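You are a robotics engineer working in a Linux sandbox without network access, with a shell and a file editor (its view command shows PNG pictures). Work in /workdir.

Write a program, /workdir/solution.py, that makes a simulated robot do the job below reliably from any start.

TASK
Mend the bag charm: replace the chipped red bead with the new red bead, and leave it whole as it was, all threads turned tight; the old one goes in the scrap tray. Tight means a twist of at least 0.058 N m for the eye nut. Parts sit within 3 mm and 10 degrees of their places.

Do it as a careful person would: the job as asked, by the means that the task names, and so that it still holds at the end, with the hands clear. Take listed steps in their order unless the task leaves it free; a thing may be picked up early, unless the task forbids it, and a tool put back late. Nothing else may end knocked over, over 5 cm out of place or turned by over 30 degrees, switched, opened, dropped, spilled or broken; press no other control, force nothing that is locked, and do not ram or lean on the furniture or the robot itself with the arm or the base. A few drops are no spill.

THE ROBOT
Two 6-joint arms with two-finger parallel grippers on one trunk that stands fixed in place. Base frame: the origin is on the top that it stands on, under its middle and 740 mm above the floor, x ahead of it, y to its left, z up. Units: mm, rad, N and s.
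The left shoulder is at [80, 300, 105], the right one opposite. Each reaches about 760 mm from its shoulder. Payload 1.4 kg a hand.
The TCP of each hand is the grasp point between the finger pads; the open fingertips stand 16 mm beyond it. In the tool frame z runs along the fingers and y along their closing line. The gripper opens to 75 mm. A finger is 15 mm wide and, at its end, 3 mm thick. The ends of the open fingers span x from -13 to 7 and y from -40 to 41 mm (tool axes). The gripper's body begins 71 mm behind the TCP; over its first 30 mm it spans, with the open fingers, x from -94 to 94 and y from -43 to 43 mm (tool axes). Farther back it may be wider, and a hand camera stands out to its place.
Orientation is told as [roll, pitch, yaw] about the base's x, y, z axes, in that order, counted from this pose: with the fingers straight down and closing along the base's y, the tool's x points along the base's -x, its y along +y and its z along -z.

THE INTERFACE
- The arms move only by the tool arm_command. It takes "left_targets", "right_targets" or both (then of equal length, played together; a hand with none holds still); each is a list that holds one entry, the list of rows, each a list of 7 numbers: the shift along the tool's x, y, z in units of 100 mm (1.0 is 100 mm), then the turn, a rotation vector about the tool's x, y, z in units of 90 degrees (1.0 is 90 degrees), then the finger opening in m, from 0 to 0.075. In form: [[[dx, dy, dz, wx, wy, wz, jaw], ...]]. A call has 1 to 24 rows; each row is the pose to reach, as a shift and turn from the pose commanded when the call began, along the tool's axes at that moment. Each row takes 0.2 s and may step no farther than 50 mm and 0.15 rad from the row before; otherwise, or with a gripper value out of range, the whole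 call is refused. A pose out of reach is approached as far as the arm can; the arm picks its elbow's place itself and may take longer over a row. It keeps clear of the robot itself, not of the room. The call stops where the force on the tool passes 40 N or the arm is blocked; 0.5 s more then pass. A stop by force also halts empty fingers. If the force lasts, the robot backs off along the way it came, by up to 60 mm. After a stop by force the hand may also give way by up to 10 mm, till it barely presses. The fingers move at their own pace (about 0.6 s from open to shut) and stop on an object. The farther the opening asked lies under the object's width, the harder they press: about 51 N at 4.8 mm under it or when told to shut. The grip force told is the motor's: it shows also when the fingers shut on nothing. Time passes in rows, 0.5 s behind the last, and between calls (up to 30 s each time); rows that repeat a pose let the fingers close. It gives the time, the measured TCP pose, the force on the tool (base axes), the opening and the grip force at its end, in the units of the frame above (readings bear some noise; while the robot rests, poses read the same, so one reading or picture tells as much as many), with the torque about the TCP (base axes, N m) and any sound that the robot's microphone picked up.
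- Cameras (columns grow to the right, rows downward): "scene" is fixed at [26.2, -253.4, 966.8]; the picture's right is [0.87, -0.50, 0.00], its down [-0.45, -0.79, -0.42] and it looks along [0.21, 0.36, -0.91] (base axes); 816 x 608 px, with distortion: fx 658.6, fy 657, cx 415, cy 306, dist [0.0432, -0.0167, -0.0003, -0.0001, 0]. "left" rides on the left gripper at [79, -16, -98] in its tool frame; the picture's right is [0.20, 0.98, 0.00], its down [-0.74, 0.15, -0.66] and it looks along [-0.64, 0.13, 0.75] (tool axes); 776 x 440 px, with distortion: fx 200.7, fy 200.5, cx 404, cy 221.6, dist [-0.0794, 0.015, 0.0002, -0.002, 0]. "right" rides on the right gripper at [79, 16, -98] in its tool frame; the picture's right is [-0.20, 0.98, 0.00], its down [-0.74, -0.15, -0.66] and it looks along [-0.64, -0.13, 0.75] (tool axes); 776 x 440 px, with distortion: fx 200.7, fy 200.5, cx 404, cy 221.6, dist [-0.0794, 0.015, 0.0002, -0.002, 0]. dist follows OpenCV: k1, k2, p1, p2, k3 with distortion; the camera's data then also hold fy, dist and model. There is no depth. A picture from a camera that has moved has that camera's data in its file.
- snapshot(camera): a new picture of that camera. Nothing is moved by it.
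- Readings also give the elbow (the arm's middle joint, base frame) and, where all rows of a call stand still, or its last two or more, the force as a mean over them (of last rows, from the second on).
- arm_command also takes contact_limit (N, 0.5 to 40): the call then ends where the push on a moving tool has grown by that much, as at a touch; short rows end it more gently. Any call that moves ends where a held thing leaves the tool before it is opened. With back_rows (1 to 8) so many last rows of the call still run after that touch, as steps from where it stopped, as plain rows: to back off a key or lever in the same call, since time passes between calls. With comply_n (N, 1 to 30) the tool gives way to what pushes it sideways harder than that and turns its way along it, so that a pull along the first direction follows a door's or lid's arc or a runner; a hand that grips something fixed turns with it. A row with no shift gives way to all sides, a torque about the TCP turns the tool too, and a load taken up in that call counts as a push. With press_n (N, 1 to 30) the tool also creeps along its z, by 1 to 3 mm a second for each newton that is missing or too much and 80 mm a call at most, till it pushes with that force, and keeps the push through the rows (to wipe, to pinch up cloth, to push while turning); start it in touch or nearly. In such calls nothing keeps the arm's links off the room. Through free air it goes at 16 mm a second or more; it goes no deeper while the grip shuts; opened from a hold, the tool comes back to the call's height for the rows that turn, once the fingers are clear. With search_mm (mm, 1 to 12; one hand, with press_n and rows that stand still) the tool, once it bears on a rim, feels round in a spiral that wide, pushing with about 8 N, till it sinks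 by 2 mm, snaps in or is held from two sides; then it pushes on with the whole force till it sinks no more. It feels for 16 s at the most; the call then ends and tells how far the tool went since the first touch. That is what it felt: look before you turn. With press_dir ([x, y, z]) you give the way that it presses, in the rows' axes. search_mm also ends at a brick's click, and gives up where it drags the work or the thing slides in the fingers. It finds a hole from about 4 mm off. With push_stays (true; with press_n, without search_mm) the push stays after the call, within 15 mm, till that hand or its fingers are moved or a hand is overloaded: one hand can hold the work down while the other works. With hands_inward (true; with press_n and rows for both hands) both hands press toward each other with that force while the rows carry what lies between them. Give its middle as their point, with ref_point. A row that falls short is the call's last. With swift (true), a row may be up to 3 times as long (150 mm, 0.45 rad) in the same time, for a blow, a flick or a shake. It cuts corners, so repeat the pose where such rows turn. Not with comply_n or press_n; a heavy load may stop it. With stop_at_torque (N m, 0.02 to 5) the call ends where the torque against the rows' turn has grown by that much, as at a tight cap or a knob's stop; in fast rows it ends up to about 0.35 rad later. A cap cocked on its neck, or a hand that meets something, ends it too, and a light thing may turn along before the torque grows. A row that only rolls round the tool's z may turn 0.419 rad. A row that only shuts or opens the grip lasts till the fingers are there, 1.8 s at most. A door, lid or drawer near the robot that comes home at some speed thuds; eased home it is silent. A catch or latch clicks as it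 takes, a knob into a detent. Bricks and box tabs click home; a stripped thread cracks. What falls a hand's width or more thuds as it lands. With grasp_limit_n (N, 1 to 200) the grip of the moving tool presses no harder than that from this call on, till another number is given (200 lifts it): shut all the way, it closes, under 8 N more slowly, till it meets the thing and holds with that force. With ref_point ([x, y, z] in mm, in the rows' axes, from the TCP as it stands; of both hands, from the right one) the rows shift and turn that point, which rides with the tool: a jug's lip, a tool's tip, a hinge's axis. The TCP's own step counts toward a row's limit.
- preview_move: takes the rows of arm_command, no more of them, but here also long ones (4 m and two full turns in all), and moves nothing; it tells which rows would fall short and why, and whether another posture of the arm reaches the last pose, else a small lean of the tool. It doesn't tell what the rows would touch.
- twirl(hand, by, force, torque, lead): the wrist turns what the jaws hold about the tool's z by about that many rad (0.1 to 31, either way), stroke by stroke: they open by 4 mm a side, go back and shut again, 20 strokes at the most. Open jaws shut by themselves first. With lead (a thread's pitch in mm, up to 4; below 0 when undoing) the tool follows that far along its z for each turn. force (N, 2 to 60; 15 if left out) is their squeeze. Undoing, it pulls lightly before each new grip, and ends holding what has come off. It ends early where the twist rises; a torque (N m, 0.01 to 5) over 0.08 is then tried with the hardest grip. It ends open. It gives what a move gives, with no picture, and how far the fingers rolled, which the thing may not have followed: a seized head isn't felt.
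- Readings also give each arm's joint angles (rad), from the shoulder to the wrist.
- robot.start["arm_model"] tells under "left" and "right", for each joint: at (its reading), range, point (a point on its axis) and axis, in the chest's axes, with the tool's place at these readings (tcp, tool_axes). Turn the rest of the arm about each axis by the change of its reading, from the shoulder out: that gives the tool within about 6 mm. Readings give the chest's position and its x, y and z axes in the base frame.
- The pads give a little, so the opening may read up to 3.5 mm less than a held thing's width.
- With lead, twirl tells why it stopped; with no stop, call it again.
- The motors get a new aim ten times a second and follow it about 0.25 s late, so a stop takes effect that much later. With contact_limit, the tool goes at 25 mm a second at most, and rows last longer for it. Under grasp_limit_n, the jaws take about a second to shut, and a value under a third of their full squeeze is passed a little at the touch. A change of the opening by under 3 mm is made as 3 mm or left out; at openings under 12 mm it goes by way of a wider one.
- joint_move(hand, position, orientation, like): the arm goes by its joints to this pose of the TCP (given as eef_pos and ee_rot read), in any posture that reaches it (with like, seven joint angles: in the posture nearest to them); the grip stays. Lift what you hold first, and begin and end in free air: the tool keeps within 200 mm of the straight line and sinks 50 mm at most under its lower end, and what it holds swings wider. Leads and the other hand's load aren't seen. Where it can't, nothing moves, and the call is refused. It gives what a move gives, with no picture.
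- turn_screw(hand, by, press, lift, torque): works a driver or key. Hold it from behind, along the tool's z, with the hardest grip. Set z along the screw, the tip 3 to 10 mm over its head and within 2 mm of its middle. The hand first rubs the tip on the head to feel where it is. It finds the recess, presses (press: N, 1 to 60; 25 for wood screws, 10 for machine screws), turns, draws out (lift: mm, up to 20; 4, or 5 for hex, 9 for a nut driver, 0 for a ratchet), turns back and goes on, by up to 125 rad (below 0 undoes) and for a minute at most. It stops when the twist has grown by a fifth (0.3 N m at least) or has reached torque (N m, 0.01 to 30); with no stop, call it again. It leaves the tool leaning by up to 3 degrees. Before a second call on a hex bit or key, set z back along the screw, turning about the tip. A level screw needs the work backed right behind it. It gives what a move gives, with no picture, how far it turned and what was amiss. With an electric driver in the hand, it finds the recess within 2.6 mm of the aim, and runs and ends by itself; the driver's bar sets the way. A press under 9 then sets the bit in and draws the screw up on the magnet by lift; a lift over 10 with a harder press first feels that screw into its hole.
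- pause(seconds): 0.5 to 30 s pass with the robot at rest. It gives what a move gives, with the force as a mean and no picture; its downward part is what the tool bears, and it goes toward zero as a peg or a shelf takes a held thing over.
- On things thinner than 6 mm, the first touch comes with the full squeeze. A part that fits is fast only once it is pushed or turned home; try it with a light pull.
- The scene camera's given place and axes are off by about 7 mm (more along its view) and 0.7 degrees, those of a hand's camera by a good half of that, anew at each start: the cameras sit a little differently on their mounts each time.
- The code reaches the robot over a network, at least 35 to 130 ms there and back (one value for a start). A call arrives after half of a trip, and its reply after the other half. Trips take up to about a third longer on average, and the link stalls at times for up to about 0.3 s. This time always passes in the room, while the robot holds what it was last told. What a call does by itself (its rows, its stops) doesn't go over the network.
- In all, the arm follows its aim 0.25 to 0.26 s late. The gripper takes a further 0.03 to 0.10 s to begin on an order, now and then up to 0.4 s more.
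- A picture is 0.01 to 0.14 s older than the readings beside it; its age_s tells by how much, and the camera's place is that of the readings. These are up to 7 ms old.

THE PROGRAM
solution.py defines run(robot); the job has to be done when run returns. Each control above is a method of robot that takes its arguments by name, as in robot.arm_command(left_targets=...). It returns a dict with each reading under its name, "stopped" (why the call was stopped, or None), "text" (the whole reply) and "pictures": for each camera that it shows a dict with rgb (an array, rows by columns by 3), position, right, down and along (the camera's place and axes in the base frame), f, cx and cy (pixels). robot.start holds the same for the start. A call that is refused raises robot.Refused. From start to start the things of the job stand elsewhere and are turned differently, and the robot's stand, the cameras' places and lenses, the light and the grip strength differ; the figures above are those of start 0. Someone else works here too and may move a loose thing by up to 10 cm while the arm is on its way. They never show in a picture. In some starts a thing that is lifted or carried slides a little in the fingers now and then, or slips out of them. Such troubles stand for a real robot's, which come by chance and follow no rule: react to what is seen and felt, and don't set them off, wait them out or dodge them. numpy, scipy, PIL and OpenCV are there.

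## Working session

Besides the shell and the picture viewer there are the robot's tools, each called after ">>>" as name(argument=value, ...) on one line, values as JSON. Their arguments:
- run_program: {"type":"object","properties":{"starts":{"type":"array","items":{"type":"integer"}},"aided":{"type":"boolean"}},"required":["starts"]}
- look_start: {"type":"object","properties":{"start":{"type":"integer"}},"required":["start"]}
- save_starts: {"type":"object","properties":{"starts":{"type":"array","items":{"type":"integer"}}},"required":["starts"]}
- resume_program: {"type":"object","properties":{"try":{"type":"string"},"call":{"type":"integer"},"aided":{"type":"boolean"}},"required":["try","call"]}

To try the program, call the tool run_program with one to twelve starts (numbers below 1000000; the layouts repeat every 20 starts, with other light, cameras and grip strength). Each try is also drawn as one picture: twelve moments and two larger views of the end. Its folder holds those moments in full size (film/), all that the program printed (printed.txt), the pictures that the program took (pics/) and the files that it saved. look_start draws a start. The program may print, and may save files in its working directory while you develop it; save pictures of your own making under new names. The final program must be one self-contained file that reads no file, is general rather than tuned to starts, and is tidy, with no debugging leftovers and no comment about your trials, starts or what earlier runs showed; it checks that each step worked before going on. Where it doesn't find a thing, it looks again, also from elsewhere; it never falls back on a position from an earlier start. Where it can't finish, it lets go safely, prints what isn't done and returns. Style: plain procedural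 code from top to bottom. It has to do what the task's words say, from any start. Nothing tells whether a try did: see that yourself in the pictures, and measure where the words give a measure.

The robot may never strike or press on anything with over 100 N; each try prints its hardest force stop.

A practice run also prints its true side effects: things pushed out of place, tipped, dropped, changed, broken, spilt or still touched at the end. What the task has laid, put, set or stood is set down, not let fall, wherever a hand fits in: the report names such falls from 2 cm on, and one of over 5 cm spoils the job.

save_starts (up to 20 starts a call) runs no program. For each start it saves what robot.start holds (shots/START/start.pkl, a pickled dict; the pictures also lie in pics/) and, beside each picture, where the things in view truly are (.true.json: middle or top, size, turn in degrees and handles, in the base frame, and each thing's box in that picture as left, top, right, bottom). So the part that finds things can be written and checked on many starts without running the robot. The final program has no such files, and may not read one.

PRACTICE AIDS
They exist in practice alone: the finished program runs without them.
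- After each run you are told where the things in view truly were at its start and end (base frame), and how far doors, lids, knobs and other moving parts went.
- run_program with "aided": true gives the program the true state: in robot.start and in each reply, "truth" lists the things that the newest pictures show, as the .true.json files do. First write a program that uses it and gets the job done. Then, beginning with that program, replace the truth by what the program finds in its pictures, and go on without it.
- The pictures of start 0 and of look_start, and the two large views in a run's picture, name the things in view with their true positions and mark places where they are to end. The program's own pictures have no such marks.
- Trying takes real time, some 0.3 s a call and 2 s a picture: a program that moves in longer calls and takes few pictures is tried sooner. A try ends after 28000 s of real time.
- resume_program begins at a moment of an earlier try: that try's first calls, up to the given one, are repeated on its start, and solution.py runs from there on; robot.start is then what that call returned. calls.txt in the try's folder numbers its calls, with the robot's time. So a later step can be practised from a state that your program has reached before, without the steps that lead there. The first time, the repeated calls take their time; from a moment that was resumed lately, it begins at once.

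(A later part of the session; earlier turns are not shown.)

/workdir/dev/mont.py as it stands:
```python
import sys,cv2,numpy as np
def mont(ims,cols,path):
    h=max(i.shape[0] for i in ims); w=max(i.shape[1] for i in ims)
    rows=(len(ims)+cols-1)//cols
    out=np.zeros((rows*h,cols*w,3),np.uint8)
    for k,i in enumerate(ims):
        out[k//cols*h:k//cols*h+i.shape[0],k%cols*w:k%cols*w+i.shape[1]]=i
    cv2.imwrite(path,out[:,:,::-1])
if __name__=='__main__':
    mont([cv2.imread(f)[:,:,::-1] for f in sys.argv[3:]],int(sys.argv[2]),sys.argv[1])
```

```bash
cd /workdir/dev; cat c2.py
```

```text
def charm_bodies():
    return placed(HOLDER + KEPT_BEADS, job["holder"], turn(UP * job["holder_yaw"])) + bar_bodies(job["threaded"])


def see_tray(hand, name, cam):
    """Look for a tray in a picture and note where it stands."""
    like = bench_map(cam, "grey", hand_bodies(hand) + charm_bodies()[-len(KEPT_BEADS) - len(job["threaded"]):])
    for other, (middle, _) in job["trays"].items():
        if other != name:
            like[apart(BENCH, middle) < min(TRAYS[other]) / 2] = -0.5
    middle, yaw, found = best_rectangle(like, *TRAYS[name])
    say("TRAY", name, middle - job["holder"], round(yaw / DEG), found)  #DEV
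    if found:
        job["trays"][name] = middle, yaw
    return found


def fit_part(name, cam, p, R, spread, hidden, axes=np.eye(3), size_doubt=0.015):
    """Refine a part's pose in a picture. spread: the doubt in mm along, and in degrees about, the given axes.

    Gives the pose and the share of its outline that the picture bears out.
    """
    shapes, hidden = PARTS[name]["shapes"], seen_from(cam, blank(hidden))
    if name != "eye nut" and (apart(p, job["holder"]) > 8 or p[2] + PARTS[name]["foot"] > TIP + 4):
        shapes = shapes + [(lathe([(2.9, PARTS[name]["foot"] - 0.3)], 16), "hole")]
    spread = np.array(spread) * [1, 1, 1, DEG, DEG, DEG]

    def at(x):
        return p + axes @ (x * spread)[:3], turn(axes @ (x * spread)[3:6]) @ R

    def scene(x):
        middle, frame = at(x[:6])
        return [(cam, seen_from(cam, placed(shapes, middle, frame * (1 + size_doubt * x[6]))) + hidden)]

    def place(x):
        return pixels(cam, (at(x[:6])[0] - cam["p"]) @ cam["R"])

    x = np.zeros(7)
    if ((p - cam["p"]) @ cam["R"])[2] < 40:
        return p, R, 0.0
    slope = np.stack([place(0.01 * e) - place(x) for e in np.eye(7)], 1) / 0.01
    span = int(np.clip(2 * np.linalg.norm(slope), 3, 20))
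    x += np.linalg.pinv(slope) @ best_shift(cam, scene(x)[0][1], span)
    x, _, matches = fit_outlines(scene, x, [4, 3, 2, 1.5, 1.5])
    dev_fit(name, np.r_[x[:6] * spread / [1, 1, 1, DEG, DEG, DEG], x[6] * size_doubt * 100], matches)  #DEV
    enough = sum(matched for matched, _ in matches.values()) >= 15
    return *at(x[:6]), enough * matched_share(matches, 0, range(len(shapes)))


def ring_yaw(cam, middle):
    """Which way the plane of the upright nut's eye runs."""
    brass = cv2.GaussianBlur(likeness(cam["image"], "brass"), (0, 0), 0.8)
    a = np.linspace(-0.6, np.pi + 0.6, 30)[:, None]
    shifts = np.stack(np.mgrid[-3:4, -3:4], -1).reshape(-1, 1, 2)

    def score(yaw):
        points = middle + 8.35 * (np.cos(a) * heading(yaw) + np.sin(a) * UP)
        places = pixels(cam, (points - cam["p"]) @ cam["R"])
        length = np.linalg.norm(np.gradient(places, axis=0), axis=1)
        return ((sample(brass, places + shifts) - 0.4) @ length).max()

    return max(np.arange(0, 180, 6) * DEG, key=score)


def patches(cam, name, hidden):
    """Places on the bench where the picture shows a patch with the part's colour and about its size."""
    part = PARTS[name]
    points = np.concatenate([points for points, _ in part["shapes"]])
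    height, area = np.ptp(points[:, 2]), 0.75 * np.ptp(points[:, 0]) * np.ptp(points[:, 2])
    mask = np.uint8(likeness(cam["image"], part["shapes"][0][1]) * uncovered(cam, hidden) > 0.5)
    for operation in (cv2.MORPH_CLOSE, cv2.MORPH_OPEN):
        mask = cv2.morphologyEx(mask, operation, np.ones((3, 3)))
    _, _, stats, middles = cv2.connectedComponentsWithStats(mask)
    places = []
    for count, middle in zip(stats[1:, cv2.CC_STAT_AREA], middles[1:]):
        ray = sight_line(cam, middle)
        fall = -(cam["R"] @ ray)[2]
        if count < 12 or fall < 0.15:
            continue
        reach = (cam["p"][2] - TRAY_FLOOR - height / 2) / fall
        place = level(cam["p"] + reach * cam["R"] @ ray)
        if 0.25 < count * (reach / cam["f"]) ** 2 * ray[2] ** 3 / area < 2.2 and place[0] < job["holder"][0] + 240:
            places.append(place)
    return places


def see_loose(hand, name, cam):
    """Look for a part that stands on the bench or in a tray, and note where it is."""
    part, hidden = PARTS[name], hand_bodies(hand)
    guesses = [(place + (TRAY_FLOOR + part["foot"]) * UP, 2.5) for place in patches(cam, name, hidden + charm_bodies())]
    if name in job["loose"]:
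        last = job["loose"][name][0]
        guesses = sorted(guesses + [(last, 1.2)], key=lambda guess: apart(guess[0], last))
    for p, doubt in guesses[:6]:
        if any(apart(p, place) < 18 for other, (place, _) in job["loose"].items() if other != name):
            continue
        R = turn(UP * ring_yaw(cam, p)) if name == "eye nut" else np.eye(3)
        p, R, share = fit_part(name, cam, p, R, [2.5 * doubt, 2.5 * doubt, doubt, 1, 1, 15], hidden)
        if share > 0.55:
            job["loose"][name] = p, R
            say("LOOSE", name, p - job["holder"], round(share, 2))  #DEV
            return True
    return False


def see_held(hand, cam):
    """Check that the part is still in the fingers, and note how it sits there."""
    held = arms[hand]["held"]
    if abs(opening(hand) - PARTS[held["name"]]["width"] + 1) > 3 or opening(hand) < 1:
        return False
    p, R = pose(hand)
    middle, frame, share = fit_part(held["name"], cam, p + R @ held["p"], R @ held["R"], [2, 0.5, 3, 1, 2, 1],
                                    placed(finger_shapes(opening(hand)), p, R), turn(UP * hand_yaw(hand)), 0.06)
    if share > 0.5:
        held.update(p=R.T @ (middle - p), R=R.T @ frame)
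    say("HELD", held["name"], held["p"], (R @ held["R"])[:2, 2] / DEG, round(share, 2), opening(hand))  #DEV
    return True


def bar_rise(hand, cam):
    """How far the bar has come up out of its socket."""
    beads = placed(KEPT_BEADS, job["holder"], np.eye(3)) + bar_bodies(job["threaded"])
    hidden = seen_from(cam, hand_bodies(hand))

    def scene(x):
        return [(cam, seen_from(cam, placed(beads, x * [0.8, 0.8, 5], np.eye(3))) + hidden)]

    fits = [fit_outlines(scene, [0, 0, start], [5, 3, 2, 1.5]) for start in (0, 1, 2)]
    x, _, matches = max(fits, key=lambda fit: matched_share(fit[2], 0, range(len(beads))))
    say("RISE", x * [0.8, 0.8, 5], round(matched_share(matches, 0, range(len(beads))), 2))  #DEV
    return 5 * x[2]


# ---------------------------------------------------------------- moving about

# Boxes round the fingertips, the fingers, the gripper's body and its camera: lower and upper corners, tool axes.
HAND_BOXES = np.array([[(-17, -24, 0), (9, 24, 16)], [(-36, -32, -20), (14, 32, 0)], [(-56, -43, -71), (22, 43, -20)],
                       [(-94, -43, -110), (94, 43, -71)], [(55, -42, -125), (105, 42, -75)]], float)


def clearance(hand, p, R):
    """The least distance from the hand, and what it holds, to the charm."""
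    top = TIP + 24 * ("eye nut" in job["threaded"])
    core = (np.array([on_bar(z) for z in np.linspace(10, top - 12, 15)]) - p) @ R
    gaps = np.maximum(HAND_BOXES[:, :1] - core, core - HAND_BOXES[:, 1:]).clip(0)
    least = np.linalg.norm(gaps, axis=2).min()
    held = arms[hand]["held"]
    if held:
        foot = held["p"] - held["R"][:, 2] * (PARTS[held["name"]]["foot"] - 10)
        least = min(least, np.linalg.norm(core - foot, axis=1).min() - 10)
    return least - 12


def travel(hand, p, R, **options):
    """Go to a pose: up, across and down, over the charm and what lies on the bench."""
    for _ in range(3):
        p0, R0 = pose(hand)
        spin = turn_of(R @ R0.T)
        way = []
        for share in np.linspace(0, 1, 2 + int(max(apart(p, p0), 200 * np.linalg.norm(spin)) / 25)):
            at, axes = p0 + (p - p0) * share, turn(spin * share) @ R0
            at[2] = max(at[2], 80)
            while clearance(hand, at, axes) < 9:
                at[2] += 3
            way.append((at, axes))
        heights = [at[2] for at, _ in way]
        goals = [(level(at) + max(heights[max(k - 1, 0):k + 2]) * UP, axes) for k, (at, axes) in enumerate(way)]
        why = move(hand, goals + [(p, R)], rest=1, **options)
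        if np.linalg.norm(pose(hand)[0] - p) < 12:
            return
        say("TRAVEL SHORT", why, pose(hand)[0] - p)  #DEV
    raise RuntimeError(f"the {hand} hand cannot get where it has to go ({why})")


def rest(hand):
    side = 1 if hand == "left" else -1
    travel(hand, np.array([300, side * 380, 150.0]), attitude(-side * 10 * DEG, 16 * DEG))


def grip_pose(name, point, yaw):
    R = attitude(yaw, PARTS[name]["tilt"])
    return point - R @ PARTS[name]["grip"], R


def carry_pose(hand, point, yaw):
    """The pose in which the held part stands upright at a point."""
    held = arms[hand]["held"]
    R = attitude(yaw, PARTS[held["name"]]["tilt"])
    R = turn(np.cross(R @ held["R"][:, 2], UP)) @ R
    return point - R @ held["p"], R


def held_point(hand):
    p, R = pose(hand)
    return p + R @ arms[hand]["held"]["p"]


def hand_yaw(hand):
    return yaw_of(np.cross(pose(hand)[1][:, 1], UP))


def choose_yaw(name, point, ring=None):
    """A heading for work on the bench: within reach, clear of the charm, and facing it or along the nut's eye."""
    hand = PARTS[name]["hand"]

    def cost(yaw):
        p, R = grip_pose(name, point, yaw)
        wish = abs(wrap(yaw - yaw_of(job["holder"] - point))) if ring is None else 4 * abs(wrap(yaw - ring, np.pi))
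        room = min(as_read(hand, p + z * UP, R)[3] for z in (0, 60))
        return (wish + 2 * max(0, abs(yaw - bearing(hand, point)) - 40 * DEG) + 30 * max(0, 5 * DEG - room)
                + 0.2 * max(0, 20 - clearance(hand, p, R)))

    return min(bearing(hand, point) + np.arange(-80, 81, 8) * DEG, key=cost)


def shut_on(name, point, R=np.eye(3)):
    """Shut the fingers on a part that has this pose; true if they hold it."""
    part = PARTS[name]
    hand = part["hand"]
    set_jaw(hand, 0)
    if opening(hand) > part["width"] + 2:
        show(hand, "slow shut")  #DEV
        send(hand, [], rest=3)
    show(hand, "shut " + name)  #DEV
    if abs(opening(hand) - part["width"] + 1) > 2.8 or opening(hand) < 1:
        return False
    p, axes = pose(hand)
    if name == "eye nut":
        R = turn(UP * hand_yaw(hand))
    arms[hand]["held"] = dict(name=name, p=axes.T @ (point - p) * [1, 0, 1], R=axes.T @ R)
    return True


def wide(name):
    """An opening that passes round the part."""
    return 35 if name == "eye nut" else PARTS[name]["width"] + 14


def let_go(name):
    hand = PARTS[name]["hand"]
    set_jaw(hand, wide(name))
    arms[hand]["held"] = None


def lower_to_touch(hand, depth):
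    """Go down in short steps, by depth at most, until the hand is borne; then ease off again."""
    heights = [pose(hand)[0][2]]
    aim, R = pose(hand)
    while heights[0] - heights[-1] < depth and len(heights) < depth:
        move(hand, [(level(aim) + (heights[-1] - 2) * UP, R)])
        heights.append(pose(hand)[0][2])
        if len(heights) > 3 and heights[-4] - heights[-1] < 2:
            say("TOUCH", np.array(heights), job["reading"][hand + "_ft_force"])  #DEV
            move(hand, [(pose(hand)[0] + 4 * UP, R)])
            return True
    return False


# ---------------------------------------------------------------- the steps

def survey():
    """Set up both cameras, and find the holder, the trays and the new bead."""
    views = [(265, 270, 35), (230, 250, 50), (300, 300, 45), (240, 330, 20), (330, 250, 65)]
    for hand, side in zip(HANDS, (1, -1)):
        set_up_arm(hand)
    for hand, side, tray in zip(HANDS, (1, -1), TRAYS):
        lens_known = False
        for x, y, yaw in views:
            move(hand, [(np.array([x, side * y, 170.0]), attitude(-side * yaw * DEG, 14 * DEG))], rest=1)
            cam = picture(hand)
            lens_known = lens_known or fit_lens_to_fingers(hand, cam)
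            if not lens_known:
                continue
            if not job.get("holder_known"):
                like = bench_map(mounted(cam, hand, *pose(hand)), "teal", hand_bodies(hand))
                job["holder"], job["holder_yaw"], _ = best_rectangle(like, 80, 120)
            cam = look(hand)
            job["holder_known"] = job.get("holder_known") or cam["fixed"]
            if cam["fixed"] and see_tray(hand, tray, cam):
                break
        else:
            raise RuntimeError(f"the charm's holder or the {tray} is not to be seen")
    see_loose("right", "new bead", cam)


def swing_ends():
    """The two headings between which the left hand can swing round the nut."""
    middle = bearing("left", job["holder"])
    ends = []
    for side in (-1, 1):
        yaws = middle + side * np.arange(70, 49, -2) * DEG
        fits = [yaw for yaw in yaws if as_read("left", *grip_pose("eye nut", on_bar(166), yaw))[3] > 1.5 * DEG]
        ends.append(fits[0] if fits else yaws[-1])
    return ends


def swing(height, yaw, step=14 * DEG, **options):
    """Turn the left hand round the bar to a heading, with its grip at this height."""
    start = hand_yaw("left")
    yaws = np.linspace(start, yaw, 2 + int(abs(yaw - start) / step))[1:]
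    return move("left", [grip_pose("eye nut", on_bar(height), a) for a in yaws], pace=40, **options)


def see_nut(cam):
    """Note the height of the nut on the bar and which way its eye is turned."""
    p = on_bar(job["nut height"])
    p, R, share = fit_part("eye nut", cam, p, turn(UP * ring_yaw(cam, p)), [0.5, 0.5, 1.5, 1.5, 1.5, 8], hand_bodies("left"))
    if share > 0.4:
        job["nut height"], job["nut yaw"] = p[2], yaw_of(R[:, 0])
    say("NUT z %.2f yaw %.0f share %.2f" % (p[2], yaw_of(R[:, 0]) / DEG, share))  #DEV
    return share > 0.4


def grip_nut(sense):
    """Take the eye flat, as far back as can be for a stroke in this sense (1 undoes, -1 tightens).

    An eye that lags behind the fingers is turned on by them as they shut.
    """
    start, end = swing_ends()[::sense]
    lag = np.pi - abs(end - start) + 12 * DEG
    for _ in range(5):
        yaw = start + sense * max((sense * (job["nut yaw"] - start) + lag) % np.pi - lag, 0)
        swing(job["nut height"], yaw, step=25 * DEG, jaw=wide("eye nut"))
        expected = job["nut yaw"]
        see_nut(look("left"))
        if abs(wrap(job["nut yaw"] - expected, np.pi)) > 20 * DEG:
            continue
        settle("left", *grip_pose("eye nut", on_bar(job["nut height"]), yaw), within=1.2, tries=3)
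        if shut_on("eye nut", on_bar(job["nut height"])):
            return end
        set_jaw("left", wide("eye nut"))
        job["nut yaw"] += sense * 10 * DEG
    raise RuntimeError("the eye nut cannot be gripped")


def stroke(end, **options):
    """Turn the gripped nut to a heading."""
    why = swing(job["nut height"], end, **options)
    job["nut yaw"] = hand_yaw("left")
    show("left", "turned")  #DEV
    return why


def draw_off(hand, first):
    """Lift the held part off the bar, stage by stage; false, with the part lowered again, if the bar comes along."""
    foot = PARTS[arms[hand]["held"]["name"]]["foot"]
    start, R = pose(hand)
    lift = first
    while held_point(hand)[2] - foot < TIP + 4:
        move(hand, [(level(start) + (pose(hand)[0][2] + lift) * UP, R)], pace=5)
        say("LIFTED", pose(hand)[0] - start)  #DEV
        if bar_rise(hand, look(hand, steady=False)) > np.clip(0.4 * (pose(hand)[0] - start)[2], 1.8, 3.5):
            move(hand, [(start, R)], pace=4)
            return False
        lift = 10
    return True


def unscrew_nut():
    """Turn the eye nut off its thread and lift it clear."""
    middle = bearing("left", job["holder"])
    travel("left", *grip_pose("eye nut", on_bar(186), middle), jaw=wide("eye nut"))
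    look("left")
    for yaw in (middle + 55 * DEG, middle, middle - 55 * DEG):
        swing(184, yaw, step=25 * DEG)
        cam = look("left")
    job["threaded"].remove("eye nut")
    job["nut height"], job["nut yaw"] = PARTS["eye nut"]["seat"], 0.0
    see_nut(cam)
    for count in range(40):
        stroke(grip_nut(1))
        if (job["nut height"] > PARTS["eye nut"]["seat"] + 1.5 or count > 9) and draw_off("left", 7):
            return
        let_go("eye nut")
    raise RuntimeError("the eye nut does not come off")


def take_off(name):
    """Take the topmost bead off the bar."""
    part = PARTS[name]
    hand, yaw = part["hand"], bearing(part["hand"], job["holder"])
    travel(hand, *grip_pose(name, on_bar(TIP + 16), yaw), jaw=wide(name))
    look(hand)
    job["threaded"].remove(name)
    for _ in range(4):
        goal = grip_pose(name, on_bar(part["seat"]), yaw)
        move(hand, [goal], pace=12)
        look(hand)
        settle(hand, *goal, within=0.8, tries=4)
        fit_part(name, look(hand), on_bar(part["seat"]), np.eye(3), [3, 3, 3, 1, 1, 1], hand_bodies(hand), pose(hand)[1])  #DEV
        if shut_on(name, on_bar(part["seat"])) and draw_off(hand, 10):
            return
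        let_go(name)
    raise RuntimeError(f"the {name} does not come off the bar")


def free_spot(name, tray):
    """Where in a tray a part is to stand."""
    middle, yaw = job["trays"][tray]
    length, width = np.array(TRAYS[tray]) / 2 - 30
    if tray == "scrap tray":
        return middle
    spots = [middle + turn(UP * yaw) @ [u, v, 0] for u in np.linspace(-length, length, 9) for v in np.linspace(-width, width, 14)]
    base = arms[PARTS[name]["hand"]]["points"][0]
    return min(spots, key=lambda spot: apart(spot, job["holder"]) + 5 * max(0, 215 - apart(spot, base))
               + sum(10 * max(0, 55 - apart(spot, p)) for p, _ in job["loose"].values()))


def put_down(name, tray):
    """Stand the held part in a tray."""
    part = PARTS[name]
    hand = part["hand"]
    if not see_held(hand, picture(hand)):
        return False
    for _ in range(4):
        point = free_spot(name, tray) + (TRAY_FLOOR + part["foot"]) * UP
        yaw = choose_yaw(name, point)
        travel(hand, *carry_pose(hand, point + 70 * UP, yaw))
        cam = look(hand)
        if not see_held(hand, cam):
            return False
        before = job["trays"][tray][0]
        if see_tray(hand, tray, cam) and apart(job["trays"][tray][0], before) < 12:
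            break
    else:
        raise RuntimeError(f"the {tray} is not to be found")
    point = point + job["trays"][tray][0] - before
    move(hand, [carry_pose(hand, point + 7 * UP, yaw)], pace=15, rest=1)
    if not see_held(hand, look(hand)):
        return False
    lower_to_touch(hand, 22)
    job["loose"][name] = held_point(hand), turn(UP * yaw)
    say("PUT", name, held_point(hand) - job["holder"])  #DEV
    let_go(name)
    p, R = pose(hand)
    move(hand, [(p + 45 * UP, R)], pace=12)
    see_loose(hand, name, look(hand)) or say("NOT SEEN")
    return True


def pick_up(name):
    """Take a part that stands on the bench or in a tray."""
    part = PARTS[name]
    hand = part["hand"]
    for _ in range(6):
        point, R = job["loose"][name]
        yaw = choose_yaw(name, point, yaw_of(R[:, 0]) if name == "eye nut" else None)
        travel(hand, *grip_pose(name, point + 50 * UP, yaw), jaw=wide(name))
        if not see_loose(hand, name, look(hand)) or apart(job["loose"][name][0], point) > 20:
            continue
        move(hand, [grip_pose(name, job["loose"][name][0] + z * UP, yaw) for z in (40, 4)], pace=14, rest=1)
        point = job["loose"][name][0]
        if not see_loose(hand, name, picture(hand)) or apart(job["loose"][name][0], point) > 8:
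            continue
        point = job["loose"][name][0]
        settle(hand, *grip_pose(name, point, yaw), within=0.9, tries=3)
        if shut_on(name, point):
            del job["loose"][name]
            p, R = pose(hand)
            move(hand, [(p + 45 * UP, R)], pace=12)
            return see_held(hand, picture(hand))
        let_go(name)
    return False


def over_tip(name):
    """Bring the held part's hole down over the tip of the bar."""
    part = PARTS[name]
    hand, yaw = part["hand"], bearing(part["hand"], job["holder"])
    travel(hand, *carry_pose(hand, on_bar(TIP + part["foot"] + 10), yaw))
    look(hand)
    for ahead, aside in ((0, 0), (0, 0), (2.5, 0), (-2.5, 0), (0, 2.5), (0, -2.5), (5, 0), (-5, 0)):
        aim = on_bar(TIP + part["foot"]) + turn(UP * yaw) @ [ahead, aside, 0]
        for _ in range(3):
            settle(hand, *carry_pose(hand, aim + 4 * UP, yaw), within=0.8, tries=3)
            if not see_held(hand, look(hand)):
                return False
            if apart(held_point(hand), aim) < 0.9:
                break
        off = held_point(hand) - aim  #DEV
        move(hand, [carry_pose(hand, aim - 6 * UP, yaw)], pace=2)
        say("PUSH", name, (ahead, aside), off, held_point(hand) - aim, job["reading"][hand + "_ft_force"])  #DEV
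        if held_point(hand)[2] < aim[2] - 2.3:
            return True
        # The part rests on the tip, and its height there tells how far along the line of sight it sits.
        cam = look(hand, steady=False)
        if not see_held(hand, cam):
            return False
        ray = unit(held_point(hand) - cam["p"])
        say("ON TIP", held_point(hand) - aim, ray)  #DEV
        arms[hand]["held"]["p"] += pose(hand)[1].T @ ray * np.clip((aim[2] - held_point(hand)[2]) / ray[2], -4, 4)
        move(hand, [(pose(hand)[0] + 12 * UP, pose(hand)[1])], pace=4)
    raise RuntimeError(f"the {name} does not go onto the bar")


def thread(name):
    """Carry the held bead down the bar to its seat, and leave it there."""
    part = PARTS[name]
    hand = part["hand"]
    if not over_tip(name):
        return False
    yaw = hand_yaw(hand)
    for _ in range(3):
        move(hand, [carry_pose(hand, on_bar(part["seat"]), yaw)], pace=5, contact_limit=12)
        say("SEAT", held_point(hand) - on_bar(part["seat"]), job["reading"][hand + "_ft_force"])  #DEV
        if held_point(hand)[2] < part["seat"] + 2:
            break
    let_go(name)
    move(hand, [grip_pose(name, on_bar(TIP + 16), yaw)], pace=12)
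    p, _, share = fit_part(name, look(hand), on_bar(part["seat"]), np.eye(3), [0.7, 0.7, 3, 1, 1, 1], hand_bodies(hand))
    job["threaded"].append(name)
    say("THREADED", share, p - on_bar(part["seat"]))
    return True


def twist(samples):
    """The mean twist about the bar that the left wrist feels, its own friction included."""
    total = 0
    for _ in range(samples):
        take_reading(job["robot"].pause(seconds=0.5))
        total -= np.dot(job["reading"]["left_torque"], read_pose("left")[1][:, 2])
    return total / samples / np.cos(PARTS["eye nut"]["tilt"])


def screw_on():
    """Set the held nut on the thread and turn it tight."""
    if not over_tip("eye nut"):
        return False
    job["nut height"] = held_point("left")[2]
    end, friction = swing_ends()[0], []
    for _ in range(30):
        stopped = stroke(end, stop_at_torque=0.05)
        while stopped and hand_yaw("left") - end > 5 * DEG:
            stroke(max(end, hand_yaw("left") - 12 * DEG))
            felt = twist(6)
            say("TWIST", round(felt, 3), np.round(friction, 3))  #DEV
            if friction and felt - np.median(friction) > TIGHT:
                break
        felt = twist(4)
        say("TWIST", round(felt, 3), stopped)  #DEV
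        if friction and felt - np.median(friction) > TIGHT - 0.01:
            print(f"The eye nut took a twist of {twist(10) - np.median(friction):.2f} N m.")
            let_go("eye nut")
            move("left", [grip_pose("eye nut", on_bar(186), hand_yaw("left"))], pace=12)
            job["threaded"].append("eye nut")
            return True
        friction.append(felt)
        let_go("eye nut")
        end = grip_nut(-1)
    raise RuntimeError("the eye nut does not come tight")


def must(done, what):
    checkpoint(what)  #DEV
    if not done:
        raise RuntimeError(what + " failed")


def mend():
    survey()
    rest("right")
    unscrew_nut()
    must(put_down("eye nut", "sorting tray"), "parking the nut")
    for name in ("cream bead", "spacer"):
        take_off(name)
        must(put_down(name, "sorting tray"), "parking the " + name)
    rest("left")
    take_off("chipped bead")
    must(put_down("chipped bead", "scrap tray"), "scrapping")
    for name in ("new bead", "spacer", "cream bead"):
        must(pick_up(name), "picking up the " + name)
        must(thread(name), "threading the " + name)
        if name == "new bead":
            rest("right")
    must(pick_up("eye nut"), "picking up the nut")
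    must(screw_on(), "screwing on")
    rest("left")


def run(robot):
    robot = Proxy(robot)  #DEV
    job.update(robot=robot, reading=robot.start, trays={}, loose={},
               threaded=["chipped bead", "spacer", "cream bead", "eye nut"])
    try:
        mend()
        print("The charm is mended.")
    except RuntimeError as trouble:
        print("Not done:", trouble)
    finally:  #DEV
        dump()  #DEV
```

```bash
cd /workdir/dev; cat devtools.py; cat build.sh; cat lg.py
```

```text
# ---------------------------------------------------------------- DEV
import pickle, time
np.set_printoptions(precision=2, suppress=True, linewidth=220)
DEVLOG = []
DEV = dict(n=0, verbose=1, save=1, fits=0)
import sys
OUT = [None]
def say(*a):
    if OUT[0] is None: OUT[0] = open('say.txt', 'w')
    print('[%6.1f c%d]' % (job['reading'].get('t', 0), job['robot'].n if 'robot' in job else 0), *a, file=OUT[0], flush=True)
def show(hand, tag=''):
    r = job['reading']; p, R = pose(hand)
    yaw = np.degrees(np.arctan2(R[1, 1], R[0, 1])) - 90
    say(tag, hand[0], 'p', (p - job.get('holder', 0)).round(1), 'yaw %.1f tilt %.1f' % (yaw, np.degrees(np.arcsin(-R[2, 0]))), 'F', r[hand + '_ft_force'], 'T', r[hand + '_torque'], 'w', r[hand + '_gripper_width'], r[hand + '_gripper_force'], r['stopped'] or '')
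def dev_call(hand, reply):
    DEV['n'] = job['robot'].n
    extra = [l for l in reply['text'].split('\n') if not l.startswith(('t:', 'left', 'right', 'chest', 'head'))]
    extra += [l for l in reply['text'].split('\n') if 'out of reach' in l]
    if extra or reply['stopped']: say('TEXT', extra, reply['stopped'])
    if DEV['verbose'] > 1: show(hand, '  .')
def dev_picture(hand, cam):
    DEV['n'] = job['robot'].n
    import copy
    DEVLOG.append(dict(n=DEV['n'], hand=hand, cam={k: v for k, v in cam.items() if k != 'rgb'}, png=cv2.imencode('.png', cam['rgb'])[1],
        job=copy.deepcopy({k: v for k, v in job.items() if k not in ('robot', 'last_fit', 'reading', 'views')}), arms=copy.deepcopy(arms),
        reading={k: v for k, v in job['reading'].items() if k not in ('pictures', 'text')}))
def overlay(k=4, pad=14):
    views, lines, edges, matched = job['last_fit']; out = []
    for v, (cam, _) in enumerate(views):
        L = [(l, e, m) for l, e, m in zip(lines, edges, matched) if l['view'] == v]
        if not L: continue
        pts = np.concatenate([l['places'] for l, _, _ in L]); lo = np.maximum(pts.min(0).astype(int) - pad, 0); hi = pts.max(0).astype(int) + pad
        kk = min(8, 520 / (hi - lo).max())
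        im = cv2.resize(np.ascontiguousarray(cam['rgb'][lo[1]:hi[1], lo[0]:hi[0]]), None, fx=kk, fy=kk, interpolation=cv2.INTER_CUBIC)
        for l, e, m in L:
            for u, w, g in zip(l['places'], e[1], m):
                cv2.circle(im, tuple(np.round((u - lo + 0.5) * kk - 0.5).astype(int)), 1, (0, 255, 0) if g else (0, 0, 255) if w == 0 else (255, 0, 255), -1)
        o = np.zeros((520, max(im.shape[1], 200), 3), np.uint8); o[:im.shape[0], :im.shape[1]] = im[:520][::-1, ::-1]; out.append(o)
    return np.hstack(out)
def dev_fit(tag, x, matches):
    if DEV['verbose']: say('FIT', tag, np.array(x), ' '.join('%d.%d:%d/%d' % (*k, *v) for k, v in matches.items()) if not tag.startswith('look') else '%s %.2f' % (tuple(int(v) for v in matches.get((0, 0), (0, 0))), matched_share(matches, 0, range(1, 10))))
    if DEV['save'] and matches:
        DEV['fits'] += 1
        cv2.imwrite('fit_%04d_%03d_%s.jpg' % (DEV['n'], DEV['fits'], tag.replace(' ', '_')), overlay()[:, :, ::-1])
def dump():
    pickle.dump(DEVLOG, open('log.pkl', 'wb'))
CALLS = []
class Proxy:
    def __init__(self, robot, n=0):
        self.robot, self.start, self.Refused, self.n = robot, robot.start, robot.Refused, n
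    def __getattr__(self, name):
        def call(**kw):
            self.n += 1
            r = getattr(self.robot, name)(**kw)
            CALLS.append((self.n, name, kw, {k: v for k, v in r.items() if k not in ('pictures',)}))
            return r
        return call
def checkpoint(tag, **extra):
    n = job['robot'].n
    pickle.dump((dict((k, v) for k, v in job.items() if k not in ('robot', 'last_fit', 'views')), arms, extra), open('state_%d.pkl' % n, 'wb'))
    say('CHECKPOINT', tag, n)
def reload(robot, run, n):
    j, a, extra = pickle.load(open('/workdir/runs/%s/state_%d.pkl' % (run, n), 'rb'))
    job.update(j, robot=Proxy(robot, n)); arms.update(a)
    return extra
def dump():
    pickle.dump(DEVLOG, open('log.pkl', 'wb')); pickle.dump(CALLS, open('calls.pkl', 'wb'))
#!/bin/bash
cd /workdir/dev
cat c1.py devtools.py c2.py $1 > ../solution.py
python3 -c "
import ast;ast.parse(open('/workdir/solution.py').read())"
python3 -m pyflakes ../solution.py 2>/dev/null | head
import pickle,cv2,numpy as np,sys,copy
from mont import mont
exec(open('/workdir/dev/c1.py').read()); exec(open('/workdir/dev/devtools.py').read()); exec(open('/workdir/dev/c2.py').read()); OUT[0]=sys.stdout; DEV['save']=0
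def loadlog(run): return pickle.load(open(f'/workdir/runs/{run}/log.pkl','rb'))
def restore(e):
    job.clear(); job.update(copy.deepcopy(e['job'])); job['reading']=e['reading']; arms.clear(); arms.update(copy.deepcopy(e['arms']))
    cam=dict(e['cam']); cam['rgb']=cv2.imdecode(e['png'],1); cam['image']=balanced(cam['rgb'])
    return mounted(cam,e['hand'],*pose(e['hand']))
def cropat(cam,P,half=(45,55),k=4):
    u=pixels(cam,(P-cam['p'])@cam['R'])
    im=cv2.getRectSubPix(cam['rgb'],(2*half[0],2*half[1]),(float(u[0]),float(u[1])))
    return cv2.resize(np.ascontiguousarray(im[::-1,::-1]),None,fx=k,fy=k,interpolation=cv2.INTER_CUBIC)
def strip(run,ns,path,z=150,half=(40,50),k=4,cols=5,hand=None):
    ims=[]
    for e in loadlog(run):
        if (ns is None or e['n'] in ns) and (hand is None or e['hand']==hand) and 'holder' in e['job']:
            cam=restore(e); im=cropat(cam,job['holder']+z*UP if np.isscalar(z) else z(e),half,k); cv2.putText(im,'%d%s'%(e['n'],e['hand'][0]),(3,18),0,.6,(0,255,0),2); ims.append(im)
    mont(ims,cols,path)

def fixed(e):
    """restore and redo the look"""
    cam=restore(e); global picture
    old=picture; picture=lambda h: cam
    v=DEV['verbose']; DEV['verbose']=0
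    try: return look(e['hand'],steady=not arms[e['hand']]['held'])
    finally: picture=old; DEV['verbose']=v
```

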